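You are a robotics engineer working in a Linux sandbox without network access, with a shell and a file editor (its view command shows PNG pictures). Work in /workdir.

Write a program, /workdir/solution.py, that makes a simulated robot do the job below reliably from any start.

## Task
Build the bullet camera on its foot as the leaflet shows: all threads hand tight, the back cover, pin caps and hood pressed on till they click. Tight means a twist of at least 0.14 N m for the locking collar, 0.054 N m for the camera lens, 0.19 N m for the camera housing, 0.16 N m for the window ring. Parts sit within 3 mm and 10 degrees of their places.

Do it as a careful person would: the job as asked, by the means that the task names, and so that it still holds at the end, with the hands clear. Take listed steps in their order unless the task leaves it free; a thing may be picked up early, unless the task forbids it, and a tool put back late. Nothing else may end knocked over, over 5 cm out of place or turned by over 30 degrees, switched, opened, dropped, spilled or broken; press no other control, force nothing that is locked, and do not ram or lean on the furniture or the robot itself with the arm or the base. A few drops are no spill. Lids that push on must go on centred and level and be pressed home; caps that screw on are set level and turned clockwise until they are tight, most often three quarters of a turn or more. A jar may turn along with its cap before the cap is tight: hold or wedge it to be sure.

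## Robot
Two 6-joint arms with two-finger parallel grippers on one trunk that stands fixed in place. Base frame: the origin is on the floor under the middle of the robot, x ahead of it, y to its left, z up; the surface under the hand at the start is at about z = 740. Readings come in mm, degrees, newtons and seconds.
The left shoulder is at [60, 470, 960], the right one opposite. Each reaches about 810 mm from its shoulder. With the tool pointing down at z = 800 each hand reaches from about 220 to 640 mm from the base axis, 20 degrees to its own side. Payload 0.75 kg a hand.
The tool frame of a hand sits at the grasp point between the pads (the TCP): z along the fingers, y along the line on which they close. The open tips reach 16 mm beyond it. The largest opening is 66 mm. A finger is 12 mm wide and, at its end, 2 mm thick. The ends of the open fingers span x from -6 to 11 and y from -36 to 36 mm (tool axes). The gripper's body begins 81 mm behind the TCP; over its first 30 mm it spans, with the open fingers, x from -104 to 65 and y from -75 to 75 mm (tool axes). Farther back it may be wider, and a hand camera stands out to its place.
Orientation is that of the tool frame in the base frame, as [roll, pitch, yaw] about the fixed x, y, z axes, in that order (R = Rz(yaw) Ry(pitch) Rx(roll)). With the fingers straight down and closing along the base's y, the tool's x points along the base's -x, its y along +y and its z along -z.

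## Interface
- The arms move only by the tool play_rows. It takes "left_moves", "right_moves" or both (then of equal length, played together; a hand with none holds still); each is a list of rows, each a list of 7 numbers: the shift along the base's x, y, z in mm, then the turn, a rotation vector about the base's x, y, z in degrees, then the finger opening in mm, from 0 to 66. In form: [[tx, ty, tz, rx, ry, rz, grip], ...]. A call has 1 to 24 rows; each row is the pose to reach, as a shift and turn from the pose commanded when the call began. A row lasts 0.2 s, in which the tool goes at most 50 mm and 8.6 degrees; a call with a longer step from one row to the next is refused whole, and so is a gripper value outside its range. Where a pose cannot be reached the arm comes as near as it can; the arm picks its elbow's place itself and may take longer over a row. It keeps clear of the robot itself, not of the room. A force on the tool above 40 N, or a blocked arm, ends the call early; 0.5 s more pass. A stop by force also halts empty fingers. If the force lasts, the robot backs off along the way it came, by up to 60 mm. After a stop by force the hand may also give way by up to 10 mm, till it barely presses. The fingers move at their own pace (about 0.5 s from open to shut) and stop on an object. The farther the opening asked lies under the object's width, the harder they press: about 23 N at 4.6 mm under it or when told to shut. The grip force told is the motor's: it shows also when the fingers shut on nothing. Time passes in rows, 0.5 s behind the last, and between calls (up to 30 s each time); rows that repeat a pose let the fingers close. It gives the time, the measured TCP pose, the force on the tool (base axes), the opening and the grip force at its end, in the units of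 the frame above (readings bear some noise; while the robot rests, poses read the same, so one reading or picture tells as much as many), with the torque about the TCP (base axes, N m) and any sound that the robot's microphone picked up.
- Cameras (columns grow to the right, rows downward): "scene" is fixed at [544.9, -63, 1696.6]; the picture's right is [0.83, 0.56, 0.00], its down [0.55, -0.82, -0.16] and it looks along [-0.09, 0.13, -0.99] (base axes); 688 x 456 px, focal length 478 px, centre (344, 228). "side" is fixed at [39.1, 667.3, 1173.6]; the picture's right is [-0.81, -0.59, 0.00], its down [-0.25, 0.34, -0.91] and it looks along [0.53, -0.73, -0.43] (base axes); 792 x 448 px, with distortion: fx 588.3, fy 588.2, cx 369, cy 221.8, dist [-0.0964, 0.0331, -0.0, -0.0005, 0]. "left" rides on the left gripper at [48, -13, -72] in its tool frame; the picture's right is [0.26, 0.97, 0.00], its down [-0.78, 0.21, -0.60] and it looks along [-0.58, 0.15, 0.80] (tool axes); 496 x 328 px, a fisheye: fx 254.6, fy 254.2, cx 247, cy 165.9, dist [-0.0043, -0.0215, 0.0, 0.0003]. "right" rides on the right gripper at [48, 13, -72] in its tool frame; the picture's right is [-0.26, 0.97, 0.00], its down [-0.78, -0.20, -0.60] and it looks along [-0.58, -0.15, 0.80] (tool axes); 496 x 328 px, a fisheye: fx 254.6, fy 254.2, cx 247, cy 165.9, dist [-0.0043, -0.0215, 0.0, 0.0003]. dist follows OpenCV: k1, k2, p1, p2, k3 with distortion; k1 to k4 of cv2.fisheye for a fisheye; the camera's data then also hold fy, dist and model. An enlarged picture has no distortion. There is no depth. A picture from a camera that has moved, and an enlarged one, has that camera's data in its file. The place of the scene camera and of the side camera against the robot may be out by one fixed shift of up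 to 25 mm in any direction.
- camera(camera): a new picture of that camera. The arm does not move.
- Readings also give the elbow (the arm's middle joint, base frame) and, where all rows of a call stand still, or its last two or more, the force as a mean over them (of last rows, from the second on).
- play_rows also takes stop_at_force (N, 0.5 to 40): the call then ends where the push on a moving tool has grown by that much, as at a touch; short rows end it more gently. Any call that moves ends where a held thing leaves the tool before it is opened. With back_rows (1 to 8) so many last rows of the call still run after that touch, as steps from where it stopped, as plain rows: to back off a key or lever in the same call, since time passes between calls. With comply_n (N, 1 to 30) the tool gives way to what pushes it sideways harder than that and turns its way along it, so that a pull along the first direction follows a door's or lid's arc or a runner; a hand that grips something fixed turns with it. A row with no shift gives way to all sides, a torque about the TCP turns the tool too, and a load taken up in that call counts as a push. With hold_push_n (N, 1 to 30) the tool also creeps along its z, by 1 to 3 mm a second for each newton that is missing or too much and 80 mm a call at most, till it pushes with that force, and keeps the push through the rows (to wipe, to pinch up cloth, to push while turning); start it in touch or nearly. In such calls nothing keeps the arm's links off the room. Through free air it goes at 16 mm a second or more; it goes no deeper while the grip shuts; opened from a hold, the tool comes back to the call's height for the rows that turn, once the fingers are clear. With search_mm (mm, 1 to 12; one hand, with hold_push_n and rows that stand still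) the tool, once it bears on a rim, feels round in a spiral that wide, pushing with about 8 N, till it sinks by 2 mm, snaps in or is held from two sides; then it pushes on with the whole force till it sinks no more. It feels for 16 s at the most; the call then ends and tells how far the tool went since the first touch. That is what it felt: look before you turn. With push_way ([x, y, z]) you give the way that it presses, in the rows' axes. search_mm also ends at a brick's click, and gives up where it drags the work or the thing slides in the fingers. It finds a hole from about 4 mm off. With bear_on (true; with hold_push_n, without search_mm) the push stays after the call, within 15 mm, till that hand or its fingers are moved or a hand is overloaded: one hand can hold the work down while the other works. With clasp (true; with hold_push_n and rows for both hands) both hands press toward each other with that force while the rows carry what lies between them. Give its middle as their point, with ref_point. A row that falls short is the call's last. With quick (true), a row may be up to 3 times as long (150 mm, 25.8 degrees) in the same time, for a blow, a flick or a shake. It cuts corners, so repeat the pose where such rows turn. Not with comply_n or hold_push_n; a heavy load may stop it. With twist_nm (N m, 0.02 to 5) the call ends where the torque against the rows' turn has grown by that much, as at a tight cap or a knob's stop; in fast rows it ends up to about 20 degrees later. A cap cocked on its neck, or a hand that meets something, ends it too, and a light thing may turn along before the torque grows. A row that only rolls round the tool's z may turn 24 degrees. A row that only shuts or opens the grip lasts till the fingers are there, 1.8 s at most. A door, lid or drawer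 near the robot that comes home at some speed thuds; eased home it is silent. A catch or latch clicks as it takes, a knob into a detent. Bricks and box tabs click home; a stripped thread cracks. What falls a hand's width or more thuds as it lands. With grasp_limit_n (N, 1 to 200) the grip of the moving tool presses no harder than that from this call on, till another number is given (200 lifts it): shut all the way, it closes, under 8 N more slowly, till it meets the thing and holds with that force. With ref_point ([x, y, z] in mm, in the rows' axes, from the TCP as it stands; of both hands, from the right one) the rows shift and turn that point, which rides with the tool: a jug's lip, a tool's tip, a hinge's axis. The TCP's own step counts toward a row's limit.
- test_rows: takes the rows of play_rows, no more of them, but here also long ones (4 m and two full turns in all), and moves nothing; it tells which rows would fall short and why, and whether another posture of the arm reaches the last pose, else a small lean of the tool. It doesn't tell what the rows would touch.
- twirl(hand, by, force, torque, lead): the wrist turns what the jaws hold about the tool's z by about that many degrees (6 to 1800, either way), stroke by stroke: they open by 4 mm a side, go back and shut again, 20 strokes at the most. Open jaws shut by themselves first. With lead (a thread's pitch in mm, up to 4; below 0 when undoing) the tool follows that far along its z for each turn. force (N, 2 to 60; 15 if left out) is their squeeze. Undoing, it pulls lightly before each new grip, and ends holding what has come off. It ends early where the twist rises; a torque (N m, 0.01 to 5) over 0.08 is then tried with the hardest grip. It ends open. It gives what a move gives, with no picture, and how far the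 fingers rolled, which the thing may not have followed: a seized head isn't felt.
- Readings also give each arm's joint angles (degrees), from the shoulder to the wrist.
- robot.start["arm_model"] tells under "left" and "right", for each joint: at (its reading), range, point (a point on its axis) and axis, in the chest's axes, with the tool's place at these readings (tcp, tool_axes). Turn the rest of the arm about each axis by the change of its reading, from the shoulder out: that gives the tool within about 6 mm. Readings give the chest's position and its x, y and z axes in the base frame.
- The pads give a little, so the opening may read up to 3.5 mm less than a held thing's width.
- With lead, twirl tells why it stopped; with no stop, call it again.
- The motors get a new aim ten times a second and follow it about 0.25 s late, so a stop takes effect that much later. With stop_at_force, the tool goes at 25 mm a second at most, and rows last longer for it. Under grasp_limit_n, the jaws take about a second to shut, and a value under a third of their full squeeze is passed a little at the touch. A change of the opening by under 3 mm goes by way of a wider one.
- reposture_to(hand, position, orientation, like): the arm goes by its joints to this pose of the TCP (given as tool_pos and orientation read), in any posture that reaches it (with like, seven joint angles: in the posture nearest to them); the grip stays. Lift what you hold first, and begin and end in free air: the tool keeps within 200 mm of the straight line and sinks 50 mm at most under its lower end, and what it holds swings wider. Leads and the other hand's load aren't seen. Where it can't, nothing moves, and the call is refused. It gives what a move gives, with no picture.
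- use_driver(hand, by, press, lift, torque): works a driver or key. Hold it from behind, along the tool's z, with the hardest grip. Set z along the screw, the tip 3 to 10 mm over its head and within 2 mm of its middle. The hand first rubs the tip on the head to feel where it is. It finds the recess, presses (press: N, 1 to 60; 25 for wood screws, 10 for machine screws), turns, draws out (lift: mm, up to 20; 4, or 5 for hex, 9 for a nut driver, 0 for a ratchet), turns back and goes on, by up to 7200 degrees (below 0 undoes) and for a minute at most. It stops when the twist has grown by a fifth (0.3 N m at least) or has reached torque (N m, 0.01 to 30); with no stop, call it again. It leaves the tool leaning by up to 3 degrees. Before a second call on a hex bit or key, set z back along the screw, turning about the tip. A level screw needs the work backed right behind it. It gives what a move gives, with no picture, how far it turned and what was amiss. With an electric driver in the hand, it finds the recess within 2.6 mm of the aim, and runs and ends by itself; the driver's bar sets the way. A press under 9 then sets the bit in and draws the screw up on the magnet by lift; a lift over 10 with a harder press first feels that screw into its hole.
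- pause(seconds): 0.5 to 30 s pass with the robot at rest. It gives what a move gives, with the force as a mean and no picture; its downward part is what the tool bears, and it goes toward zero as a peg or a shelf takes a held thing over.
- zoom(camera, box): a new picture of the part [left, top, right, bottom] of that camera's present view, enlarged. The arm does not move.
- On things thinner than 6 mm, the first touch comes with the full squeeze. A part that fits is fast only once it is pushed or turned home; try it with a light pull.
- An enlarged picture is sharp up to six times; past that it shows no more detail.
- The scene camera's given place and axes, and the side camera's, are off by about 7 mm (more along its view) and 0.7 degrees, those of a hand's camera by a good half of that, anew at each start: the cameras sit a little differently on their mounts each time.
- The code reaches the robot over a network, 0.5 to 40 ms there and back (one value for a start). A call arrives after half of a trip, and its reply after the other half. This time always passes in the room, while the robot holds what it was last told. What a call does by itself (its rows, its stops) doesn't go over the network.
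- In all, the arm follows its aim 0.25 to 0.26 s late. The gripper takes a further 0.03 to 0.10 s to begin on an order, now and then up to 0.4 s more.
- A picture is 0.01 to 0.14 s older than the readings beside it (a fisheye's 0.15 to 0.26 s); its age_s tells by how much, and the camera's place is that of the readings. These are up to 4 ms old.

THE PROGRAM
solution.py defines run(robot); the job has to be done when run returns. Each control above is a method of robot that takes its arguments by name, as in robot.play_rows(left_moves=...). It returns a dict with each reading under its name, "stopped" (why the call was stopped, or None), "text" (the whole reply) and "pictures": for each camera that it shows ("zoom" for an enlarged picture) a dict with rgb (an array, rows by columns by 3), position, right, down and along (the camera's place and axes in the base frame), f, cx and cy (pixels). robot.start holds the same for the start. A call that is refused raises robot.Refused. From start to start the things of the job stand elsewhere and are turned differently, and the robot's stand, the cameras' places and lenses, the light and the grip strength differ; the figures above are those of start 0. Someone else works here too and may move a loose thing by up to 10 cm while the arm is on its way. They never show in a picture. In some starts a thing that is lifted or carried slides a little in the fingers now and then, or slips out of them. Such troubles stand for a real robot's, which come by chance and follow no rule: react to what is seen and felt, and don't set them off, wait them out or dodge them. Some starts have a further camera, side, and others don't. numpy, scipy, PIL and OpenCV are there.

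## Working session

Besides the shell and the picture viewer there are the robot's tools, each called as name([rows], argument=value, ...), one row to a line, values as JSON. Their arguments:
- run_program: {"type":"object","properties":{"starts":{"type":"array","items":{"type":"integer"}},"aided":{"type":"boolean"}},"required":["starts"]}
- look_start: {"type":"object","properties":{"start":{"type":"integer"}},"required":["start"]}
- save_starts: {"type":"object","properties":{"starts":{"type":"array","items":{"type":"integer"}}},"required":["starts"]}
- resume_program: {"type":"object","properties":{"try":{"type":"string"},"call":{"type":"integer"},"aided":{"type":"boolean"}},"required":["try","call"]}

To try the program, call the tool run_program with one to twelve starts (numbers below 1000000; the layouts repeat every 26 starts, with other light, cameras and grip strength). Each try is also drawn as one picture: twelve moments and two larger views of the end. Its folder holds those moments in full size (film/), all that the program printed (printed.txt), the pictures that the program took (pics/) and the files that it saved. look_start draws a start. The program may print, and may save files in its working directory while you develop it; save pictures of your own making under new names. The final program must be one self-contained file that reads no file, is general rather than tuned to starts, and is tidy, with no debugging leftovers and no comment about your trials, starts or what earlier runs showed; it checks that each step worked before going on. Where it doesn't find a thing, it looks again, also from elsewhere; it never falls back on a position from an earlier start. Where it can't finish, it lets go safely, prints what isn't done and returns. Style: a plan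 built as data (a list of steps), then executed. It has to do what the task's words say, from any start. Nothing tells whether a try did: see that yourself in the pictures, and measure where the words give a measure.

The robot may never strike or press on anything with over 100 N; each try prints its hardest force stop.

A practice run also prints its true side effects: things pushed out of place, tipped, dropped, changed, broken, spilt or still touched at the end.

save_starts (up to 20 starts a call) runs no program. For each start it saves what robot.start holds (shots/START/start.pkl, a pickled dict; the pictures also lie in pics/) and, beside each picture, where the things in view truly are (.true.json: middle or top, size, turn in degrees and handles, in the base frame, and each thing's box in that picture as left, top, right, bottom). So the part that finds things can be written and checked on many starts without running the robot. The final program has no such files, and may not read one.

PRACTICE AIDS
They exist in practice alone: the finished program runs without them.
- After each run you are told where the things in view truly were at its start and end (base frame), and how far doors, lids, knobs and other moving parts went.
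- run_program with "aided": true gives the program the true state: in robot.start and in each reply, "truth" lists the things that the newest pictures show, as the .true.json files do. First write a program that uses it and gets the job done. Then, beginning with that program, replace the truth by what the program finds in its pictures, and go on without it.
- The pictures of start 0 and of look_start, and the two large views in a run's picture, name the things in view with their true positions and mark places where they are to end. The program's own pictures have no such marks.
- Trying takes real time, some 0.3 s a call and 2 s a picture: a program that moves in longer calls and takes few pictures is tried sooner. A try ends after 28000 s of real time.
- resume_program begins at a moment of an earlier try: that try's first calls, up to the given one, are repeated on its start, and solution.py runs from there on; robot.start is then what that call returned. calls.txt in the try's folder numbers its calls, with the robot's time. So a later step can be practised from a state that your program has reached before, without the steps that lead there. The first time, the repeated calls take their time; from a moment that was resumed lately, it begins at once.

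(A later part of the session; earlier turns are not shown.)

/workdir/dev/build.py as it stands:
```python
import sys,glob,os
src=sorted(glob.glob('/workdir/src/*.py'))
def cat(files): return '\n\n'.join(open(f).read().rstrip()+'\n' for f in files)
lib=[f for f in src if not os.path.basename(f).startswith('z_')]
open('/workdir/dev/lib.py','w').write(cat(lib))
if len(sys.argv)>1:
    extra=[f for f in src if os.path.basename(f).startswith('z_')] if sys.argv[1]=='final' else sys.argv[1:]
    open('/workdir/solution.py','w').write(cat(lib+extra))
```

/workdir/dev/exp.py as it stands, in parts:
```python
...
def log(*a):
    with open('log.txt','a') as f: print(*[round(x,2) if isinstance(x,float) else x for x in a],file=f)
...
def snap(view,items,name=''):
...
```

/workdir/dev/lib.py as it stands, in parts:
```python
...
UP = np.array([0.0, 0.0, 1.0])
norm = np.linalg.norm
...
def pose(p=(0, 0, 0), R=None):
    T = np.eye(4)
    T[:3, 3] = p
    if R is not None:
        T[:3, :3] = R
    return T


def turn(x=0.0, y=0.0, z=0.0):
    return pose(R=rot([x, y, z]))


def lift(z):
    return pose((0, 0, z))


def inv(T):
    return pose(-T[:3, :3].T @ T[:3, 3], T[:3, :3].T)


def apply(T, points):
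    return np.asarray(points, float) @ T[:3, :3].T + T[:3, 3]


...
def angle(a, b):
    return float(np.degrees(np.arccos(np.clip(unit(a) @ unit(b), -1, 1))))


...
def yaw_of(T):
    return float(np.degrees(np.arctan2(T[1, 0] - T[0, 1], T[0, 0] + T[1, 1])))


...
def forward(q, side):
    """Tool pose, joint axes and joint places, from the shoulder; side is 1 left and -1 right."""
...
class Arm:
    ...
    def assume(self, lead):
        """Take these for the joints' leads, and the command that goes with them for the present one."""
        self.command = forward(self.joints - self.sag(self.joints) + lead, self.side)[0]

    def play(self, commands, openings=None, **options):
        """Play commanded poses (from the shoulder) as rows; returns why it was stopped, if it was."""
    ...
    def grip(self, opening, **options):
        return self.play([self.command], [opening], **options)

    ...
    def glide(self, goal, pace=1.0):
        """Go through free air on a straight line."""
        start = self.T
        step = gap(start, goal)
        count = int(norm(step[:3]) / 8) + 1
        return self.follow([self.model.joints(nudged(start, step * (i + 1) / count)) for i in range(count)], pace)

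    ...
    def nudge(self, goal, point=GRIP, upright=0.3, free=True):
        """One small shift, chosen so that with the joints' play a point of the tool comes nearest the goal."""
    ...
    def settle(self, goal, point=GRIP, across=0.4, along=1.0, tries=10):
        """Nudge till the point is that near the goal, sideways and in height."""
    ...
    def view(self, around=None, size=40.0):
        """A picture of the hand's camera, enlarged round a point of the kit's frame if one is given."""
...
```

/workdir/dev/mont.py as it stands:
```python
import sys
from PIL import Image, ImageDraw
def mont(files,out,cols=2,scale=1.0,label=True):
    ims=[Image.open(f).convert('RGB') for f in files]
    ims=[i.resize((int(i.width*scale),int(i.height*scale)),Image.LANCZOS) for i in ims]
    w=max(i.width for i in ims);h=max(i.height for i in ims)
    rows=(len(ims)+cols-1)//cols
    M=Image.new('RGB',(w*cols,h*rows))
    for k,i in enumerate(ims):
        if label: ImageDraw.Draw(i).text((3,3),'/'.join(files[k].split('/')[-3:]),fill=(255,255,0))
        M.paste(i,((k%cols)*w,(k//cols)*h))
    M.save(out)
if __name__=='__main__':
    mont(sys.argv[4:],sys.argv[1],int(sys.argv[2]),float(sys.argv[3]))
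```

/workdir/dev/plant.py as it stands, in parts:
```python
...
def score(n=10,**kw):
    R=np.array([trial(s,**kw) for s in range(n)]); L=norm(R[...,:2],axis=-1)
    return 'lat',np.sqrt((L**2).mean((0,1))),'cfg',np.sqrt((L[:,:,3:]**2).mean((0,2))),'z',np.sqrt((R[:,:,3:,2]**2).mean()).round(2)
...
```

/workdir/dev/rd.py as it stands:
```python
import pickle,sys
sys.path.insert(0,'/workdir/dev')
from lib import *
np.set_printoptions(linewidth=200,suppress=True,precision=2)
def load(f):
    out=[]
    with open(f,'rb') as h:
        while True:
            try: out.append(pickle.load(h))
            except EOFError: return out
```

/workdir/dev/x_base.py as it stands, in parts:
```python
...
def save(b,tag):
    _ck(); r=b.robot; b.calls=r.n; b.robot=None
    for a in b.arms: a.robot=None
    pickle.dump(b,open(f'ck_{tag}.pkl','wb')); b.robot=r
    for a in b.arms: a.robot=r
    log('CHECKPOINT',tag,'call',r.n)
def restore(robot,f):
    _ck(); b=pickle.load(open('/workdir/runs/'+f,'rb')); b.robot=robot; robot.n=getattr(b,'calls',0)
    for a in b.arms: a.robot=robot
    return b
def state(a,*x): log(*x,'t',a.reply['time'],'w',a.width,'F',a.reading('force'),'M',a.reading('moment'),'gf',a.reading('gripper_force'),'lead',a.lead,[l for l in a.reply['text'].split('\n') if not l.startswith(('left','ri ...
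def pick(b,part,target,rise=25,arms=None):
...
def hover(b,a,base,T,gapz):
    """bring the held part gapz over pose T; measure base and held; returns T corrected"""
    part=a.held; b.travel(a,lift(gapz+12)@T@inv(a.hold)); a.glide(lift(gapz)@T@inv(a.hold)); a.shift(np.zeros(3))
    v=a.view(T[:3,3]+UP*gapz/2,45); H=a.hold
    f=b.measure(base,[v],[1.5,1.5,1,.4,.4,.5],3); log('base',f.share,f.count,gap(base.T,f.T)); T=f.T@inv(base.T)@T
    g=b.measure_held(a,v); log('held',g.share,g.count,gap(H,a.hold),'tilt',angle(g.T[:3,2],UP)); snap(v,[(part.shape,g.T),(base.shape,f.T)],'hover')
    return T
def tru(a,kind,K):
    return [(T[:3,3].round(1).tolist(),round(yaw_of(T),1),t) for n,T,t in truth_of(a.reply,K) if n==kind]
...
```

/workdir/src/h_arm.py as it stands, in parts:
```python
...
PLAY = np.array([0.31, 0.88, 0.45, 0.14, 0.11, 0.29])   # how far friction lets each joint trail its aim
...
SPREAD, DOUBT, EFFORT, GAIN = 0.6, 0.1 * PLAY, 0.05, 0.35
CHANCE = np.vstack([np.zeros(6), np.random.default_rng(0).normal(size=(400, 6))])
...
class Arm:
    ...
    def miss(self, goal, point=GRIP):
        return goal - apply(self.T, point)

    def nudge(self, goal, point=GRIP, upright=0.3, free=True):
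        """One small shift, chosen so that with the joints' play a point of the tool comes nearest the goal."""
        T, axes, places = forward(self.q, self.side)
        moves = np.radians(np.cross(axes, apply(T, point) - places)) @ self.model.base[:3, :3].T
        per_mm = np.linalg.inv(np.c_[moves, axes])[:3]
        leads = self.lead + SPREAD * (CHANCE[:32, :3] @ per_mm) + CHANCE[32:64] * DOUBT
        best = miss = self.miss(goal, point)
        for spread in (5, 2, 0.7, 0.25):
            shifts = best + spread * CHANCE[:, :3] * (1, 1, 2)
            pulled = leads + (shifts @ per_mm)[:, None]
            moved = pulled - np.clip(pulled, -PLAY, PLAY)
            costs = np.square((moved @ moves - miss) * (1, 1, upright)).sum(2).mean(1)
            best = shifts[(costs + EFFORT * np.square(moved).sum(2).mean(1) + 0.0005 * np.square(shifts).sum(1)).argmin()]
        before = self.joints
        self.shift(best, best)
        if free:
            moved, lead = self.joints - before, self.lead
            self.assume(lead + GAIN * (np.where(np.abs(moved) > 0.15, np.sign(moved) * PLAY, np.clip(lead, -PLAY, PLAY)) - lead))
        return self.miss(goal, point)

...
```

```bash
cd /workdir; cat runs/020_start15/log.txt | sed 's/lead \[[^]]*\]//; s/\[(\[//; s/)\]//; s/  */ /g' | cut -c1-200
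```

```text
0 closed [ 0.14 -0.03 -0.07] 0.0, 0.0, 31.0], -160.0, 0 t 202.0 w 28.3 F [-11.9 16.5 2.9] M [-0.04 -0.09 -0.1 ] gf 24.6 
2.6 0.0, 0.0, 31.0], -164.0, 1 tau [ 3.14 -1.02 -4.17 -0.08 -3.82 0.04] M [0.17 0. 0.16] gf 25.0 
-1.2 0.0, 0.0, 31.0], -168.0, 1 tau [ 2.18 -0.48 -3.54 -0.15 -3.13 0.03] M [0.19 0.01 0.17] gf 25.3 
-4.9 0.0, 0.0, 31.0], -172.0, 0 tau [ 1.64 0.9 -2.89 -0.09 -2.92 0.05] M [ 0.16 -0.01 0.17] gf 24.7 
-9.0 0.0, 0.0, 31.0], -176.0, 0 tau [ 1.99 -0.05 -3.45 0.07 -2.87 0.2 ] M [0.07 0.09 0.28] gf 25.1 
-12.9 1.0, 0.0, 31.0], 180.0, 1 tau [ 1.89 0.01 -2.96 -0.09 -2.27 0.01] M [0.31 0.07 0.21] gf 25.0 
-16.8 1.0, 0.0, 31.0], 176.0, 0 tau [ 2.26 0.51 -3.06 0.08 -2.54 0.06] M [0.13 0.07 0.14] gf 25.1 
-20.8 0.0, 0.0, 31.0], 172.0, 0 tau [ 1.3 1.73 -1.13 0.18 -1.51 0.09] M [-0.16 -0.14 0.04] gf 25.2 
-24.5 0.0, 0.0, 31.0], 169.0, 0 tau [ 2.09 1.34 -2.48 0.11 -2.1 0.03] M [0.21 0.03 0.16] gf 25.4 
-28.4 1.0, 0.0, 31.0], 165.0, 1 tau [ 1.2 1.76 -2.17 0.05 -1.83 0.03] M [0.21 0.08 0.14] gf 24.6 
-32.5 0.0, 0.0, 31.0], 161.0, 0 tau [ 1.3 0.52 -2.73 0.03 -1.82 0.01] M [0.25 0.1 0.12] gf 24.2 
-36.5 0.0, 0.0, 30.0], 157.0, 0 tau [ 1.01 0.81 -2.89 0.09 -1.98 0.06] M [0.14 0.09 0.11] gf 24.3 
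-40.5 0.0, 0.0, 30.0], 153.0, 0 tau [ 0.92 1.3 -1.79 0.13 -1.22 0.05] M [0.29 0.22 0.11] gf 24.5 
-44.5 0.0, 0.0, 30.0], 149.0, 0 tau [ 0.42 1.15 -1.95 0.14 -1.31 0.09] M [0.21 0.22 0.11] gf 25.0 
-48.2 1.0, 0.0, 31.0], 145.0, 1 tau [0.32 1.62 2.04 0.05 0.95 0.1 ] M [-0.02 -0.06 0.14] gf 24.9 
-52.2 0.0, 0.0, 30.0], 141.0, 0 tau [ 1.2 -0.06 3.28 0.13 2.15 0.14] M [-0.03 -0.06 0.19] gf 25.4 
-56.2 1.0, 0.0, 30.0], 137.0, 0 tau [ 0.57 -1.87 -0.63 0.14 0.22 0.06] M [0.27 0.22 0.05] gf 25.2 
-60.1 1.0, 0.0, 30.0], 133.0, 0 tau [ 0.41 -1.68 1.02 0.04 1.17 0.07] M [0.1 0.07 0.08] gf 25.1 
-64.1 0.0, 0.0, 30.0], 129.0, 0 tau [ 1.45 -0.71 2.44 0. 1.95 0.04] M [ 0.03 -0.08 0.11] gf 24.7 
-68.1 1.0, 0.0, 30.0], 125.0, 0 tau [ 0.54 -2.29 -0.62 0.22 0.34 0.1 ] M [0.18 0.11 0.1 ] gf 25.3 
-72.0 0.0, 0.0, 30.0], 121.0, 0 tau [ 1.81 -0.5 2.73 -0.07 2.3 0.03] M [ 0.08 -0.11 0.13] gf 25.5 
-75.9 0.0, 0.0, 30.0], 117.0, 0 tau [ 1.54 0.28 3.23 -0.16 2.5 0.06] M [ 0. -0.12 0.16] gf 24.8 
-79.8 0.0, 0.0, 30.0], 114.0, 0 tau [ 1.81 0.17 3.49 -0.21 2.89 0.11] M [ 0.13 -0.1 0.22] gf 24.4 
-83.5 0.0, 0.0, 30.0], 110.0, 0 tau [ 1.77 -0.15 2.61 0.04 2.43 0.19] M [ 0.04 -0.05 0.27] gf 24.9 
-87.6 0.0, 0.0, 30.0], 106.0, 0 tau [ 2.34 0.82 4.05 -0.13 3.6 0.04] M [-0.14 -0.11 0.13] gf 25.3 
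-91.1 1.0, 0.0, 30.0], 102.0, 1 tau [ 2.21 0.75 4. -0. 3.79 0.28] M [-0.07 -0.03 0.37] gf 24.9 
0 open [-1.71 0.31 -0.03] t 237.1 w 42.2 F [ 8.6 -5.7 0.6] M [0.14 0.1 0.04] gf 0.1 
1 closed [-0.89 0.37 -1.68] 0.0, 0.0, 30.0], 102.0, 0 t 244.0 w 28.9 F [ 10.5 -14. 2. ] M [0.25 0.13 0.21] gf 25.0 
2.9 0.0, 0.0, 30.0], 102.0, 0 tau [ 2.56 -1.22 -4.13 -0.16 -3.55 0.12] M [0.21 0.01 0.29] gf 24.3 
-0.5 0.0, 0.0, 30.0], 102.0, 0 tau [ 2.62 0.17 -3.5 0.09 -3.34 0.18] M [0.15 0.04 0.32] gf 24.0 
-4.5 0.0, 0.0, 30.0], 98.0, 0 tau [ 2.01 0.19 -3.58 0.04 -3.19 0.29] M [ 0.05 -0.04 0.39] gf 23.4 
-8.5 0.0, 0.0, 30.0], 94.0, 0 tau [ 2.02 0.36 -3.52 0.01 -2.95 0.21] M [0.18 0.03 0.38] gf 24.5 
-12.6 0.0, 0.0, 30.0], 91.0, 0 tau [ 1.7 0.16 -3.61 0.01 -2.82 0.18] M [0.13 0.13 0.28] gf 24.0 
-16.1 0.0, 0.0, 30.0], 91.0, 0 tau [ 0.92 0.71 -2.86 0.13 -2.14 0.42] M [0.09 0.02 0.57] gf 23.8 
-19.8 0.0, 0.0, 30.0], 91.0, 0 tau [ 1.59 1. -2.85 0.27 -2.26 0.38] M [0.06 0.03 0.5 ] gf 24.1 
-24.0 0.0, 0.0, 30.0], 91.0, 0 tau [ 0.77 1.69 -0.79 0.32 -1.05 0.32] M [-0.16 -0.09 0.32] gf 24.8 
-28.1 0.0, 0.0, 30.0], 91.0, 0 tau [ 1.21 0.96 -2.83 0.15 -2.02 0.24] M [0.17 0.04 0.38] gf 25.6 
-32.4 0.0, 0.0, 30.0], 91.0, 0 tau [ 0.73 1.58 -1.94 0.17 -1.62 0.21] M [-0.01 -0.04 0.27] gf 24.8 
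-36.4 0.0, 0.0, 30.0], 91.0, 1 tau [ 0.99 0.68 -2.55 0.12 -1.76 0.11] M [ 0.1 -0.01 0.2 ] gf 24.5 
-40.4 0.0, 0.0, 30.0], 91.0, 1 tau [ 0.93 0.9 -2.98 0.13 -2.02 0.09] M [0.15 0.04 0.17] gf 24.3 
-43.9 0.0, 0.0, 30.0], 91.0, 1 tau [ 0.5 0.47 -3.29 0.29 -2.17 0.28] M [0.05 0. 0.37] gf 23.7 
-47.5 0.0, 0.0, 30.0], 91.0, 1 tau [0.83 3.41 4.07 0.35 1.79 0.43] M [-0.18 -0.12 0.51] gf 23.9 
-51.5 0.0, 0.0, 30.0], 91.0, 1 tau [ 0.47 -1.17 2.87 0.2 2.07 0.33] M [-0.03 -0.02 0.4 ] gf 24.3 
-55.7 0.0, 0.0, 30.0], 91.0, 1 tau [ 1.23 -0.07 2.36 0.28 1.53 0.32] M [-0.07 -0.09 0.42] gf 24.4 
-59.7 0.0, 0.0, 30.0], 91.0, 1 tau [ 1.34 -0.53 2.53 0.15 1.83 0.24] M [ 0.02 -0.11 0.37] gf 24.3 
-63.6 0.0, 0.0, 30.0], 91.0, 0 tau [ 1.83 -0.97 2.65 0.14 2.19 0.17] M [ 0.02 -0.08 0.26] gf 25.2 
-67.9 0.0, 0.0, 30.0], 91.0, 0 tau [ 1.42 -0.58 2.69 0.03 2.15 0.13] M [-0.02 -0.09 0.22] gf 24.5 
-71.6 0.0, 0.0, 30.0], 91.0, 0 tau [2.5 0.11 2.97 0.08 2.34 0.15] M [ 0.07 -0.14 0.29] gf 24.4 
-75.2 0.0, 0.0, 30.0], 91.0, 0 tau [ 1.86 -0.15 2.89 0.23 2.33 0.42] M [-0.01 -0.05 0.55] gf 23.5 
-79.1 0.0, 0.0, 30.0], 91.0, 0 tau [ 2.1 -0.52 2.43 0.28 2.21 0.36] M [-0.01 -0.09 0.51] gf 24.2 
-83.1 0.0, 0.0, 30.0], 91.0, 0 tau [ 2.12 -0.32 2.83 0.19 2.64 0.33] M [-0.02 -0.1 0.48] gf 25.2 
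-87.0 0.0, 0.0, 30.0], 91.0, 0 tau [ 1.88 -0.55 1.93 0.32 2.1 0.33] M [-0.03 -0.03 0.43] gf 25.0 
-91.2 0.0, 0.0, 30.0], 91.0, 0 tau [3.41 0.93 3.75 0.28 3.56 0.31] M [-0.06 -0.05 0.42] gf 25.4 
1 open [-1.46 1.6 -1.44] t 279.0 w 41.9 F [ 8.2 -5. -0.6] M [ 0.12 0.09 -0.02] gf 0.1 
2 closed [ 0.06 0.36 -0.56] 0.0, 0.0, 30.0], 91.0, 0 t 285.1 w 28.9 F [0.4 0.3 0.4] M [-0.05 0.07 -0.12] gf 25.2 
3.6 0.0, 0.0, 30.0], 91.0, 0 tau [ 2.69 -0.17 -3.48 0.23 -3.38 0.31] M [0.11 0.08 0.46] gf 25.3 
-0.4 0.0, 0.0, 30.0], 91.0, 0 tau [ 2.68 -0.32 -3.89 0.11 -3.51 0.33] M [ 0.06 -0.05 0.44] gf 24.9 
-4.8 0.0, 0.0, 30.0], 91.0, 0 tau [ 1.29 2.01 -0.82 0.28 -1.64 0.17] M [-0.12 -0.13 0.13] gf 24.9 
-8.5 0.0, 0.0, 30.0], 91.0, 0 tau [ 1.67 0.06 -3.79 -0.08 -3.08 0.16] M [0.13 0.1 0.27] gf 25.2 
-12.3 0.0, 0.0, 30.0], 91.0, 0 tau [ 2.13 0.41 -3.23 0.15 -2.61 0.29] M [0.14 0.01 0.45] gf 25.6 
-15.9 0.0, 0.0, 30.0], 90.0, 0 tau [ 1.99 0.45 -3.64 0.34 -2.75 0.52] M [0.05 0.11 0.64] gf 25.4 
-20.1 0.0, 0.0, 30.0], 91.0, 0 tau [ 0.95 1.59 -1.89 0.32 -1.75 0.41] M [-0.06 0.02 0.45] gf 25.4 
-23.9 0.0, 0.0, 30.0], 91.0, 0 tau [ 1.64 1.73 -2.28 0.31 -1.96 0.34] M [0.13 0.03 0.49] gf 24.6 
-27.9 0.0, 0.0, 30.0], 91.0, 0 tau [ 1.45 0.22 -2.97 0.22 -1.96 0.27] M [0.17 0.12 0.39] gf 25.4 
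-32.3 0.0, 0.0, 30.0], 91.0, 0 tau [ 1.16 0.57 -3.22 0.11 -2.16 0.17] M [0.17 0.03 0.3 ] gf 25.3 
-36.1 0.0, 0.0, 30.0], 91.0, 0 tau [ 1.44 0.8 -3.34 0.21 -2.26 0.17] M [0.16 0.07 0.27] gf 24.9 
-40.1 0.0, 0.0, 30.0], 91.0, 0 tau [ 0.74 1.07 -2.97 0.12 -2.05 0.09] M [0.11 0.08 0.13] gf 25.2 
-43.5 0.0, 0.0, 30.0], 91.0, 1 tau [ 0.84 1.97 -1.32 0.37 -1.28 0.37] M [-0.01 -0.09 0.49] gf 25.4 
-47.3 0.0, 0.0, 30.0], 90.0, 0 tau [0.37 2.67 3.62 0.31 1.67 0.46] M [-0.1 -0.1 0.57] gf 25.1 
-51.6 0.0, 0.0, 30.0], 91.0, 0 tau [ 0.31 -0.59 3.55 0.18 2.36 0.34] M [-0.08 -0.01 0.39] gf 25.1 
-55.5 0.0, 0.0, 30.0], 91.0, 0 tau [ 1.58 -0.61 2.3 0.34 1.65 0.33] M [-0.04 -0.05 0.42] gf 25.0 
-59.6 0.0, 0.0, 30.0], 91.0, 0 tau [ 1.15 -0.11 2.14 0.22 1.43 0.29] M [-0.05 -0.07 0.38] gf 25.2 
-63.6 0.0, 0.0, 30.0], 91.0, 0 tau [ 1.81 -0.63 2.32 0.18 1.8 0.19] M [-0.01 -0.13 0.32] gf 25.4 
-67.4 0.0, 0.0, 30.0], 91.0, 0 tau [ 1.74 -0.43 2.34 0.09 1.83 0.13] M [ 0. -0.14 0.25] gf 24.8 
-71.4 0.0, 0.0, 30.0], 91.0, 0 tau [ 1.5 -0.25 2.98 -0.02 2.26 0.22] M [ 0.05 -0.16 0.39] gf 25.3 
-74.8 0.0, 0.0, 30.0], 91.0, 0 tau [ 1.21 -0.4 2.62 0.18 2.06 0.44] M [-0.01 -0.03 0.56] gf 25.0 
-78.6 0.0, 0.0, 30.0], 91.0, 0 tau [1.9 0.22 2.53 0.33 1.94 0.46] M [-0.1 -0.05 0.59] gf 24.9 
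-83.0 0.0, 0.0, 30.0], 91.0, 0 tau [ 1.78 0.79 3.84 -0.08 3.04 0.26] M [-0.09 -0.07 0.37] gf 25.1 
-87.1 0.0, 0.0, 30.0], 91.0, 0 tau [1.84 0.54 3.51 0.01 3.07 0.31] M [-0.06 -0.04 0.41] gf 24.8 
-90.7 0.0, 0.0, 30.0], 91.0, 0 tau [2.46 1.57 3.93 0.02 3.26 0.31] M [-0.08 -0.05 0.42] gf 24.8 
2 open [-1.56 0.74 -0.04] t 320.0 w 41.9 F [ 8.6 -5.9 0. ] M [ 0.12 0.13 -0.01] gf 0.0 
```

```bash
cd /workdir
cat > /tmp/t.py <<'E'
import sys; sys.path.insert(0,'/workdir/dev')
from rd import *
import re
rows=[]
for l in open('runs/020_start15/log.txt'):
    m=re.search(r'lead \[([^]]*)\]',l)
    if m and 'tau' in l: rows.append(np.array(m.group(1).split(),float))
calls=[c for c in load('runs/020_start15/calls.pkl') if c[1]=='play_rows' and len(c[2]['left_moves'])==4]
print(len(rows),len(calls))
for c,lead in list(zip(calls,rows))[:25]:
    r=c[3]; q=np.array(r['left_joint angles'])[[0,1,3,4,5,6]]; T,ax,pl=forward(q,1); F=np.array(r['left_force']); M=np.array(r['left_moment'])
    print(F,(ax*np.cross((pl[4]-pl)/1000,F)).sum(1)[:3],(ax@M)[3:],lead,q[2])
E
python /tmp/t.py
```

```text
75 75
[ 11.8 -18.4  -3.6] [ 1.15  2.19 -0.97] [-0.05  0.21  0.04] [-0.37 -0.83  0.55  0.16 -0.3  -0.44] 47.5
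[ 10.9 -15.5  -3.7] [ 0.62  2.22 -0.85] [-0.05  0.24  0.03] [-0.37 -0.85  0.74  0.21 -0.4  -0.43] 51.0
[ 11.5 -14.9  -5.9] [ 0.21  3.43 -0.37] [-0.04  0.21  0.05] [-0.52 -1.03  1.02  0.53 -0.77 -0.81] 53.9
[ 10.6 -15.   -4.3] [ 0.76  2.51 -0.9 ] [0.13 0.23 0.2 ] [-0.42 -0.9   0.89  0.17 -0.63 -0.44] 56.8
[  9.  -13.1  -3.5] [ 0.87  2.02 -0.95] [-0.05  0.37  0.01] [-0.37 -0.78  0.58  0.42 -0.18 -0.65] 59.5
[  9.6 -14.3  -4.8] [ 1.14  2.72 -0.84] [0.03 0.19 0.06] [-0.47 -0.9   0.74  0.77 -0.61 -1.03] 61.4
[ 5.7 -8.3 -5.5] [0.68 3.04 0.18] [ 0.02 -0.17  0.09] [-0.41 -0.66  0.29  0.69 -0.08 -1.05] 63.6
[  9.1 -13.5  -5.8] [ 1.29  3.22 -0.61] [-0.04  0.24  0.03] [-0.38 -0.67  0.34  1.08 -0.05 -1.5 ] 65.0
[  9.9 -12.3  -6.3] [ 0.66  3.48 -0.45] [-0.01  0.25  0.03] [-0.29 -0.94  0.9   0.23 -0.68 -0.74] 65.6
[  9.2 -11.8  -4.1] [ 0.85  2.26 -0.99] [-0.03  0.28  0.01] [-0.42 -0.78  0.38  1.14  0.01 -1.48] 67.0
[ 10.5 -12.4  -5. ] [ 0.7   2.76 -0.94] [0.02 0.18 0.06] [-0.38 -0.77  0.59  1.06 -0.24 -1.36] 67.4
[ 8.1 -9.9 -4.6] [ 0.77  2.52 -0.57] [0.   0.37 0.05] [-0.34 -0.74  0.53  0.6  -0.14 -0.78] 67.8
[ 8.8 -9.5 -4.5] [ 0.47  2.46 -0.63] [0.05 0.3  0.09] [-0.31 -0.77  0.5   0.7  -0.07 -0.85] 67.9
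[-4.3  3.1 -1.3] [0.33 0.67 1.09] [ 0.04 -0.08  0.1 ] [-0.28 -0.04 -0.6   0.09  0.29 -0.32] 67.9
[-12.9   9.3   3.9] [ 0.86 -2.16  1.18] [ 0.07 -0.1   0.14] [-0.34  1.03 -0.47  0.38  0.19 -0.57] 67.3
[-1.7  0.3  3.8] [ 0.47 -2.05 -0.81] [-0.03  0.3   0.06] [-0.29  1.01 -0.42  0.21  0.2  -0.45] 66.5
[-7.3  5.9  5.1] [ 0.08 -2.79 -0.09] [0.01 0.08 0.07] [-0.31  0.92 -0.34  0.4   0.14 -0.55] 65.4
[-11.7   7.8   4.5] [ 0.72 -2.48  0.67] [-0.02 -0.1   0.04] [-0.31  1.06 -0.84 -0.08  0.66 -0.05] 64.6
[-2.8  1.3  4.6] [ 0.39 -2.53 -0.86] [-0.02  0.11  0.1 ] [-0.16  0.86 -0.23 -0.18 -0.01  0.12] 62.4
[-13.    8.2   4.5] [ 0.77 -2.53  0.71] [-0.06 -0.12  0.03] [-0.18  1.2  -1.03 -0.59  0.79  0.47] 61.3
[-13.4   9.1   3.4] [ 0.43 -1.95  1.  ] [-0.   -0.18  0.06] [-0.26  1.01 -0.55 -0.14  0.23 -0.09] 58.6
[-15.1  10.    4.2] [ 0.47 -2.42  0.9 ] [-0.07 -0.15  0.11] [-0.19  1.18 -0.92 -0.53  0.68  0.38] 56.4
[-12.8   7.8   3.9] [ 0.64 -2.27  0.49] [ 0.04 -0.17  0.19] [-0.26  1.05 -0.58  0.02  0.44 -0.29] 53.1
[-17.8  11.6   3.7] [ 0.43 -2.2   1.02] [ 0.09 -0.2   0.04] [-0.19  0.95 -0.5  -0.23  0.31  0.05] 49.6
[-18.6  12.1   4.2] [ 0.37 -2.54  0.71] [ 0.15 -0.25  0.28] [-0.25  0.83 -0.08  0.08  0.03 -0.82] 45.2
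```

```bash
cd /workdir; cat >> dev/x_base.py <<'E'
def lower(a,P,pt,z_end,step=2.5,free_above=None,n=30):
    still=0
    for k in range(n):
        z=apply(a.T,pt)[2]
        if z<z_end+.6: return True
        a.nudge(np.r_[P[:2],max(z-step,z_end-.5)],pt,free=free_above is not None and z>free_above+step); state(a,'down',apply(a.T,pt)-[*P[:2],0])
        still=still+1 if z-apply(a.T,pt)[2]<.35 else 0
        if still>=3: return False
def getpart(b,kind,fitted=False): return [p for p in b.parts if p.kind==kind and p.fitted==fitted][0]
E
cat > dev/x_c.py <<'E'
def run2(robot):
    b=restore(robot,'019_start15/ck_s13.pkl'); robot.n=140; a=b.arms[0]; c=getpart(b,'collar'); c.fitted=True; c.T=lift(30); foot=b.parts[0]
    a.glide(lift(25)@a.T)
    part=getpart(b,'cover')
    a,T=pick(b,part,lift(42),arms=b.arms[:1]); log(tru(a,'cover',b.K))
    T=hover(b,a,foot,T,8); pt=a.hold[:3,3]; P=T[:3,3]; log('yaw',yaw_of(a.T@a.hold),yaw_of(T),tru(a,'cover',b.K))
    log(a.settle(P+UP*3,pt,across=.3,along=1.5)); save(b,'hover')
    ok=lower(a,P,pt,20,free_above=42); log(ok,tru(a,'cover',b.K))
    v=a.view(P,50); snap(v,[(part.shape,a.T@a.hold),(foot.shape,foot.T)],'down'); save(b,'down')
    if ok:
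        for f in (5,10,15):
            a.play([a.command]*6,hold_push_n=f,push_way=[0,0,-1]); state(a,'push',f,apply(a.T,pt),tru(a,'cover',b.K)); a.assume(np.zeros(6))
        v=a.view(P,50); snap(v,[(part.shape,a.T@a.hold),(foot.shape,foot.T)],'pushed')
        a.grip(60); state(a,'open',apply(a.T,pt),tru(a,'cover',b.K)); save(b,'open')
E
python dev/build.py dev/exp.py dev/x_base.py dev/x_c.py
cat > dev/lg.sh <<'E'
#!/bin/bash
# lg.sh RUN : compact log
cat /workdir/runs/$1*/log.txt | sed 's/lead \[[^]]*\]//; s/\[(\[/[/; s/)\]//; s/  */ /g; s/\[ /[/g' | cut -c1-${2:-220}
E
chmod +x dev/lg.sh
```

```text
(no output)
```

resume_program(try="019_start15", call=140, aided=true)

```text
start 15: the program ran to its end; ended at 289 s after 31 calls; force stops 0; side effects: cam back is still touched; picture: runs/021_start15/film.png
truly, at the start (base frame, mm): sealing ring middle [575.0, 251.0, 760.0], turned -90.0 degrees; power board middle [485.0, 255.0, 763.0], turned -90.0 degrees; sensor board middle [395.0, 255.0, 763.0], turned -90.0 degrees; infrared board middle [395.0, 175.0, 762.0], turned -90.0 degrees; short spacer middle [650.0, 269.0, 745.0], turned 21.0 degrees; short spacer middle [293.0, 100.0, 745.0], turned -100.0 degrees; short spacer middle [307.0, 238.0, 744.0], turned -88.0 degrees; locking collar middle [361.0, 89.0, 756.0], turned 136.0 degrees; back cover middle [582.0, 112.0, 788.0], turned 6.0 degrees; camera lens middle [619.0, -207.0, 763.0], turned 95.0 degrees; pin cap middle [455.0, -158.0, 756.0], turned 35.0 degrees; pin cap middle [332.0, -97.0, 756.0], turned -107.0 degrees; camera housing middle [539.0, -147.0, 777.0], turned 19.0 degrees; window ring middle [440.0, 75.0, 758.0], turned -103.0 degrees; sun hood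 middle [540.0, -261.0, 773.0], turned 95.0 degrees; camera kit board middle [480.0, 20.0, 752.0], turned -90.0 degrees
truly, at the end (base frame, mm): sealing ring middle [575.0, 251.0, 760.0], turned -90.0 degrees; power board middle [485.0, 255.0, 763.0], turned -90.0 degrees; sensor board middle [395.0, 255.0, 763.0], turned -90.0 degrees; infrared board middle [395.0, 175.0, 762.0], turned -90.0 degrees; short spacer middle [650.0, 269.0, 745.0], turned 21.0 degrees; short spacer middle [293.0, 100.0, 745.0], turned -100.0 degrees; short spacer middle [612.0, 49.0, 755.0], turned 43.0 degrees; short spacer middle [307.0, 238.0, 744.0], turned -88.0 degrees; locking collar middle [530.0, 20.0, 786.0], turned 8.0 degrees; back cover middle [530.0, 19.0, 837.0], turned -90.0 degrees; camera lens middle [619.0, -207.0, 763.0], turned 95.0 degrees; pin cap middle [455.0, -158.0, 756.0], turned 35.0 degrees; pin cap middle [332.0, -97.0, 756.0], turned -107.0 degrees; camera housing middle [539.0, -147.0, 777.0], turned 19.0 degrees; window ring middle [440.0, 75.0, 758.0], turned -103.0 degrees; sun hood middle [540.0, -261.0, 773.0], turned 95.0 degrees
```

```bash
cd /workdir; dev/lg.sh 021 300; python dev/mont.py /tmp/a.png 3 0.9 $(ls runs/021_start15/v*.jpg | tail -6)
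```

```text
plan cover 3.28 left 30 280 280
seen 0.93 294 [0.33 -0.7 0.06 0.07 -0.13 0.11]
glide [-0.42 0.55 -0.13]
settle [-0.81 -0.14 0.18] [-0.43 0.05 -0.44]
closed [-0.1 -0.39 0.1 -0.05 0.19 -0.2 ] t 267.7 w 47.3 F [-13.9 13.3 3.6] M [-0.03 -0.13 0.04] gf 25.2 
lifted t 269.0 w 47.3 F [0.9 -0.5 -7.6] M [-0.01 -0.15 0.02] gf 25.0 
held 0.81 279 [0.51 0.2 -0.09 -0.24 -0.19 0.39]
[52.0, 91.0, 51.0], 96.0, 1
base 0.92 98 [0.29 0.27 -0.08 0.03 -0.22 -1.01]
held 0.8 251 [0.22 -0.05 -0.11 0.03 0.04 0.02] tilt 0.29
yaw 0.4 -1.01 [0.0, 1.0, 46.0], 0.0, 1
[0.02 0.07 -3.13]
CHECKPOINT hover call 167
down [-0.41 0.19 48.05] t 286.7 w 47.3 F [-9.4 7.1 -3.3] M [-0.09 -0.13 -0.04] gf 25.4 
down [-0.31 0.09 48.35] t 287.6 w 47.3 F [-9. 7.6 -2.1] M [-0.09 -0.08 -0.05] gf 24.8 
down [-0.13 0. 48.55] t 288.6 w 47.3 F [-4.6 3.7 -1.5] M [-0.01 0.02 -0.04] gf 24.7 
False [0.0, -1.0, 47.0], 0.0, 2
CHECKPOINT down call 171
```

View /tmp/a.png

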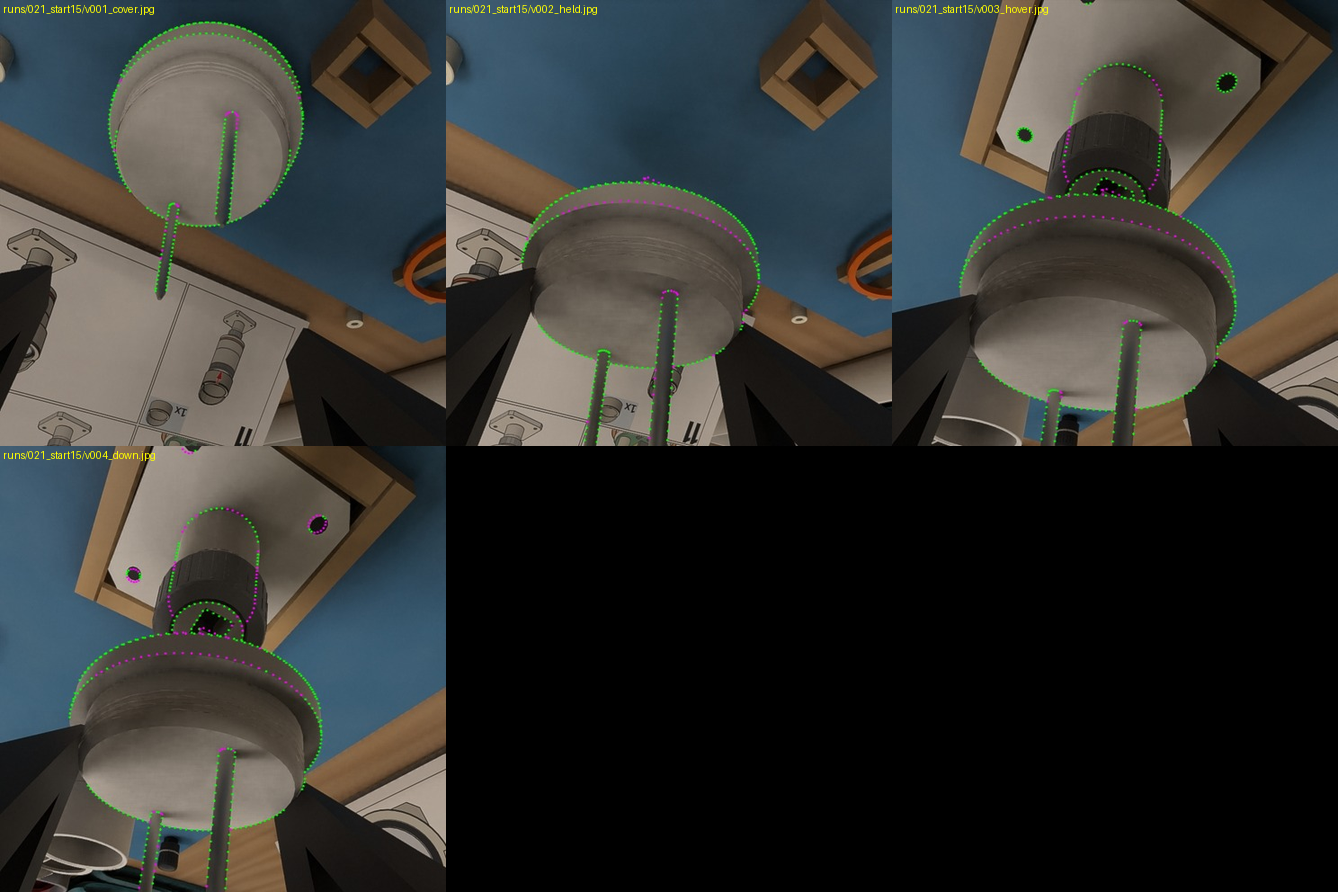

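```bash
cd /workdir; cat dev/plant.py; python - <<'E'
s=open('src/h_arm.py').read()
old=s[s.index("        best = miss = self.miss(goal, point)\n"):s.index("        before = self.joints\n")]
new='''        miss = self.miss(goal, point)
        ways = np.array(list(itertools.product((-1, 0, 1), repeat=3)))
        seeds = (ways * (PLAY[:3] + np.abs(miss @ per_mm)[:3]) - self.lead[:3]) @ np.linalg.inv(per_mm[:, :3])
        for spread in (2, 1.2, 0.6, 0.25):
            shifts = (seeds[:, None] + spread * CHANCE[:400 // len(seeds), :3] * (1, 1, 2)).reshape(-1, 3)
            pulled = leads + (shifts @ per_mm)[:, None]
            moved = pulled - np.clip(pulled, -PLAY, PLAY)
            costs = np.square((moved @ moves - miss) * (1, 1, upright)).sum(2).mean(1)
            costs += EFFORT * np.square(moved).sum(2).mean(1) + 0.0002 * np.square(shifts).sum(1)
            seeds = shifts[np.argsort(costs)[:max(1, len(seeds) // 4)]]
        best = seeds[0]
'''
open('src/h_arm.py','w').write(s.replace(old,new))
E
```

```text
import sys; sys.path.insert(0,"/workdir/dev")
from rd import *
import lib
class Plant:
    W=np.array([.31,.89,.43,.13,.1,.29]); CR=np.array([.04,.01,.15,.08,.06,.15])
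    def __init__(s,seed):
        s.rng=np.random.default_rng(seed); s.S=pose((60,470,960)); s.cmd=inv(s.S)@tool_pose((330,300,950),0,0); s.q=inverse(s.cmd,1); s.aim=s.q.copy(); s.n=np.zeros(6)
        s.sagerr=s.rng.normal(size=6)*[0,.15,.2,.03,.05,0]
        s.start=s.reply(); s.start['pictures']=pickle.load(open('/workdir/shots/0/start.pkl','rb'))['pictures']
    def reply(s):
        T=s.S@forward(s.q,1)[0]
        return {'left_tool_pos':T[:3,3].round(1),'left_orientation':Rotation.from_matrix(T[:3,:3]).as_euler('xyz',degrees=True).round(1),'left_joint angles':np.insert(s.q,2,0).round(1),'left_grip_width':66,'stopped':None}
    def play_rows(s,left_moves):
        M=np.array(left_moves)[:,:6]; s.n[:3]=s.rng.normal(size=3)*.42
        if abs(M[:,3:]).max()>.5: s.n[3:]=s.rng.normal(size=3)*.2
        A=np.array([s.aim]+[inverse(nudged(nudged(s.cmd,m),s.n),1) for m in M]); s.cmd=nudged(s.cmd,M[-1]); s.aim=A[-1]
        sag=DROOP*loads(s.aim,1)+s.sagerr
        for t in np.arange(-.1,.2*len(M)+.5,.05):
            u=np.clip((t-.15)/.2,0,len(M)-1e-6); a=A[int(u)]+(u%1)*(A[int(u)+1]-A[int(u)])
            x=a+sag-s.q; c=np.clip(x,-s.W,s.W); s.q=s.q+(x-c)*.22+c*s.CR*.05
        return s.reply()
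def trial(seed,up=.3):
    a=Arm(Plant(seed),'left'); a.model=Calibration(1,pose((-530,-20,-750))@a.shoulder,a.mount0); out=[];rng=np.random.default_rng(seed)
    for P,dy,t in(((0,0,100),0,20),((0,0,100),-30,26),((50,-50,100),0,40),((50,-50,100),25,48),((-100,100,110),0,0)):
        P=np.array(P,float); G=grasp_pose(0,-43+dy,t); a.follow([a.model.joints(pose(P)@lift(z)@G) for z in (40,30,20,10,0)])
        out.append([a.miss(P)]+[a.nudge(P,upright=up) for k in range(6)]+[a.nudge(P-UP*2*k,upright=up) for k in range(1,5)])
    return out
def score(n=10,**kw):
    R=np.array([trial(s,**kw) for s in range(n)]); L=norm(R[...,:2],axis=-1)
    return 'lat',np.sqrt((L**2).mean((0,1))),'cfg',np.sqrt((L[:,:,3:]**2).mean((0,2))),'z',np.sqrt((R[:,:,3:,2]**2).mean()).round(2)
if __name__=='__main__':
    print(*score())
    for k,vs in dict(SPREAD=(.3,.7),DOUBT=(.03*PLAY,.25*PLAY),EFFORT=(0.005,.4),GAIN=(.2,.7)).items():
        old=getattr(lib,k)
        for v in vs: setattr(lib,k,v); print(k,np.max(v),*score(),flush=True)
        setattr(lib,k,old)
    print('up',*score(up=.15))
```

```bash
cd /workdir; ls runs/01[2-6]*/ | head -40; cat dev/plot.py; timeout 200 python - <<'E'
import sys; sys.path.insert(0,'/workdir/dev')
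from plant import *
import time; t=time.time(); print(*score(6),time.time()-t)
E
```

```text
runs/012_start18/:
calls.txt
film
film.png
log.txt
pics
printed.txt
solution.py
v001_sight.jpg
v002_sight.jpg
v003_sight.jpg
v004_sight.jpg
v005_sight.jpg
views.pkl

runs/012_start2/:
calls.txt
film
film.png
log.txt
pics
printed.txt
solution.py
v001_sight.jpg
v002_sight.jpg
v003_sight.jpg
v004_sight.jpg
v005_sight.jpg
views.pkl

runs/013_start18/:
calls.pkl
calls.txt
film
film.png
log.txt
pics
printed.txt
solution.py
v001_sight.jpg
import numpy as np,cv2
COL=[(220,40,40),(30,140,30),(40,40,220),(200,140,0),(150,0,170),(0,160,170),(0,0,0),(130,130,130)]
def plot(series,title='',w=480,h=300,dots=True,line=True):
    im=np.full((h,w,3),255,np.uint8)
    X=np.concatenate([np.asarray(s[0],float) for s in series]);Y=np.concatenate([np.asarray(s[1],float) for s in series])
    x0,x1,y0,y1=X.min(),X.max()+1e-9,Y.min(),Y.max()+1e-9
    f=lambda x,y:(int(45+(x-x0)/(x1-x0)*(w-55)),int(h-20-(y-y0)/(y1-y0)*(h-40)))
    for k in range(5):
        y=y0+(y1-y0)*k/4;x=x0+(x1-x0)*k/4
        cv2.line(im,f(x0,y),f(x1,y),(225,225,225));cv2.putText(im,'%.3g'%y,(0,f(x0,y)[1]),0,.35,(0,0,0))
        cv2.line(im,f(x,y0),f(x,y1),(225,225,225));cv2.putText(im,'%.3g'%x,(f(x,y0)[0]-15,h-5),0,.35,(0,0,0))
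    for k,s in enumerate(series):
        P=[f(x,y) for x,y in zip(s[0],s[1])]
        if line:
            for a,b in zip(P,P[1:]):cv2.line(im,a,b,COL[k%8],1,16)
        if dots:
            for a in P:cv2.circle(im,a,2,COL[k%8],-1)
    cv2.putText(im,title,(60,12),0,.45,(0,0,0));return im
lat [2.36 0.84 1.01 0.78 0.64 0.55 0.59 0.62 0.56 0.93 1.06] cfg [0.86 0.74 0.94 0.6  0.44] z 2.04 3.0501022338867188
```

```bash
cd /workdir; python - <<'E'
s=open('dev/x_base.py').read()
s=s.replace("pt,free=free_above is not None and z>free_above+step)","pt,.6,free=free_above is not None and z>free_above+step)")
s+='''def align(a,P,pt,lo,hi,across,tries=8):
    """come down from above to between lo and hi over P, and within across of it"""
    for k in range(tries):
        m=apply(a.T,pt)-P; log('align',m,'lead',a.lead)
        if norm(m[:2])<across*(1+.1*k) and lo<m[2]<hi+1: return True
        if m[2]<lo:
            G=pose(P+UP*hi-apply(a.T,pt))@a.T; a.glide(lift(10)@G); a.glide(G)
        else: a.nudge(P+UP*min(hi,m[2]),pt,.15 if m[2]>lo+1.5 else .4)
'''
open('dev/x_base.py','w').write(s)
E
cat > dev/x_c.py <<'E'
def run2(robot):
    b=restore(robot,'021_start15/ck_hover.pkl'); a=b.arms[0]; part=a.held; foot=b.parts[0]; pt=a.hold[:3,3]
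    T=pose((.29,.27,42))@turn(z=-1); P=T[:3,3]
    a.glide(lift(18)@T@inv(a.hold)); a.glide(lift(5)@T@inv(a.hold)); align(a,P,pt,1,4,.3); log('tilt',angle((a.T@a.hold)[:3,2],UP),tru(a,'cover',b.K))
    ok=lower(a,P,pt,20,free_above=42); log(ok,tru(a,'cover',b.K))
    v=a.view(P,50); snap(v,[(part.shape,a.T@a.hold),(foot.shape,foot.T)],'down'); save(b,'down')
    if ok:
        for f in (5,10,15):
            a.play([a.command]*6,hold_push_n=f,push_way=[0,0,-1]); state(a,'push',f,apply(a.T,pt),tru(a,'cover',b.K)); a.assume(np.zeros(6))
        v=a.view(P,50); snap(v,[(part.shape,a.T@a.hold),(foot.shape,foot.T)],'pushed')
        a.grip(60); state(a,'open',apply(a.T,pt),tru(a,'cover',b.K)); save(b,'open')
E
python dev/build.py dev/exp.py dev/x_base.py dev/x_c.py
```

```text
(no output)
```

resume_program(try="021_start15", call=167, aided=true)

```text
start 15: the program ran to its end; ended at 294 s after 9 calls; force stops 0; side effects: cam back is still touched; picture: runs/022_start15/film.png
truly, at the start (base frame, mm): sealing ring middle [575.0, 251.0, 760.0], turned -90.0 degrees; power board middle [485.0, 255.0, 763.0], turned -90.0 degrees; sensor board middle [395.0, 255.0, 763.0], turned -90.0 degrees; infrared board middle [395.0, 175.0, 762.0], turned -90.0 degrees; short spacer middle [650.0, 269.0, 745.0], turned 21.0 degrees; short spacer middle [293.0, 100.0, 745.0], turned -100.0 degrees; short spacer middle [307.0, 238.0, 744.0], turned -88.0 degrees; locking collar middle [361.0, 89.0, 756.0], turned 136.0 degrees; back cover middle [582.0, 112.0, 788.0], turned 6.0 degrees; camera lens middle [619.0, -207.0, 763.0], turned 95.0 degrees; pin cap middle [455.0, -158.0, 756.0], turned 35.0 degrees; pin cap middle [332.0, -97.0, 756.0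], turned -107.0 degrees; camera housing middle [539.0, -147.0, 777.0], turned 19.0 degrees; window ring middle [440.0, 75.0, 758.0], turned -103.0 degrees; sun hood middle [540.0, -261.0, 773.0], turned 95.0 degrees; camera kit board middle [480.0, 20.0, 752.0], turned -90.0 degrees
truly, at the end (base frame, mm): sealing ring middle [575.0, 251.0, 760.0], turned -90.0 degrees; power board middle [485.0, 255.0, 763.0], turned -90.0 degrees; sensor board middle [395.0, 255.0, 763.0], turned -90.0 degrees; infrared board middle [395.0, 175.0, 762.0], turned -90.0 degrees; short spacer middle [650.0, 269.0, 745.0], turned 21.0 degrees; short spacer middle [293.0, 100.0, 745.0], turned -100.0 degrees; short spacer middle [612.0, 49.0, 755.0], turned 43.0 degrees; short spacer middle [307.0, 238.0, 744.0], turned -88.0 degrees; locking collar middle [530.0, 20.0, 786.0], turned 8.0 degrees; back cover middle [531.0, 19.0, 831.0], turned -91.0 degrees; camera lens middle [619.0, -207.0, 763.0], turned 95.0 degrees; pin cap middle [455.0, -158.0, 756.0], turned 35.0 degrees; pin cap middle [332.0, -97.0, 756.0], turned -107.0 degrees; camera housing middle [539.0, -147.0, 777.0], turned 19.0 degrees; window ring middle [440.0, 75.0, 758.0], turned -103.0 degrees; sun hood middle [540.0, -261.0, 773.0], turned 95.0 degrees
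```

```bash
cd /workdir; dev/lg.sh 022 400
```

```text
align [-2.28 -2.38 3.63] 
align [2.43 0.65 3.43] 
align [1.42 0.85 3.92] 
align [0.03 0.22 4.11] 
tilt 1.39 [1.0, -1.0, 40.0], 0.0, 4
down [0.13 0.11 46.21] t 291.9 w 47.3 F [-4.9 3.8 -1.1] M [0.07 0.02 0.06] gf 24.7 
down [0.23 0.01 46.41] t 292.8 w 47.3 F [-5.4 4.6 -1.5] M [0.04 0. 0.04] gf 25.0 
down [0.03 0.11 46.51] t 293.8 w 47.3 F [-4.7 3.9 -3.1] M [-0.06 -0.07 -0.04] gf 25.0 
False [1.0, -1.0, 40.0], -1.0, 4
CHECKPOINT down call 176
```

```bash
cd /workdir; python dev/mont.py /tmp/a.png 2 1.3 runs/021_start15/v004_down.jpg runs/022_start15/v001_down.jpg; grep -o 'lead.*' runs/022_start15/log.txt; python - <<'E'
import sys; sys.path.insert(0,'/workdir/dev')
from rd import *
for c in load('runs/022_start15/calls.pkl'):
    if c[1]=='play_rows': print(c[0],np.array(c[2]['left_moves'][-1]),c[3]['left_tool_pos'],c[3]['left_orientation'],c[3]['left_joint angles'],[(t['centre'],t['tilt']) for t in c[3]['truth'] if t['name']=='back cover'])
E
```

```text
lead [ 0.31  0.88  0.45  0.14 -0.11 -0.29]
lead [-0.19  0.72 -0.11  0.11  0.01 -0.34]
lead [ 0.37  0.22 -0.36 -0.01  0.08  0.29]
lead [ 0.26 -0.01 -0.25 -0.08  0.13  0.26]
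lead [-0.1  -0.02  0.22  0.15 -0.13 -0.3 ] 
lead [-0.08 -0.01  0.14  0.12 -0.08 -0.25] 
lead [ 0.24 -0.11  0.09 -0.05 -0.07  0.19] 
168 [-0.16  2.08 19.58 -1.16 -1.41 -1.28  0.  ] [530.8, 24.4, 859.5] [-178.9, 29.7, 100.0] [37.2, 54.5, 0.0, 45.5, 23.8, 60.2, -51.4] [([531.0, 21.0, 842.0], 3)]
169 [ -7.92  -5.39 -31.95   1.01   1.37  -0.68   0.  ] [527.6, 20.6, 847.1] [-178.9, 29.6, 99.9] [37.7, 55.5, 0.0, 46.0, 23.9, 58.9, -51.6] [([528.0, 17.0, 830.0], 3)]
170 [10.09  5.47  4.41  0.    0.    0.    0.  ] [532.8, 23.4, 846.9] [-178.3, 29.2, 99.9] [37.1, 57.1, 0.0, 42.9, 23.8, 61.2, -51.6] [([533.0, 20.0, 830.0], 3)]
171 [-4.55 -5.37  7.16  0.    0.    0.    0.  ] [532.0, 23.3, 847.4] [-178.1, 28.8, 100.1] [37.2, 57.1, 0.0, 42.7, 23.4, 61.7, -51.1] [([532.0, 20.0, 830.0], 4)]
172 [-0.64 -0.28  2.23  0.    0.    0.    0.  ] [530.7, 22.6, 847.6] [-178.0, 28.7, 100.1] [37.4, 57.1, 0.0, 42.6, 23.4, 61.8, -50.9] [([531.0, 19.0, 830.0], 4)]
173 [ 1.95  3.09 -2.26  0.    0.    0.    0.  ] [530.8, 22.5, 847.7] [-178.0, 28.7, 100.0] [37.4, 57.1, 0.0, 42.6, 23.4, 61.8, -50.9] [([531.0, 19.0, 830.0], 4)]
174 [-0.1  -0.24  0.27  0.    0.    0.    0.  ] [530.9, 22.4, 847.9] [-178.0, 28.7, 100.0] [37.4, 57.1, 0.0, 42.6, 23.4, 61.8, -50.9] [([531.0, 19.0, 831.0], 4)]
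175 [-2.13 -2.37  2.3   0.    0.    0.    0.  ] [530.7, 22.5, 848.0] [-178.0, 28.7, 100.0] [37.4, 57.0, 0.0, 42.6, 23.4, 61.9, -50.9] [([531.0, 19.0, 831.0], 4)]
```

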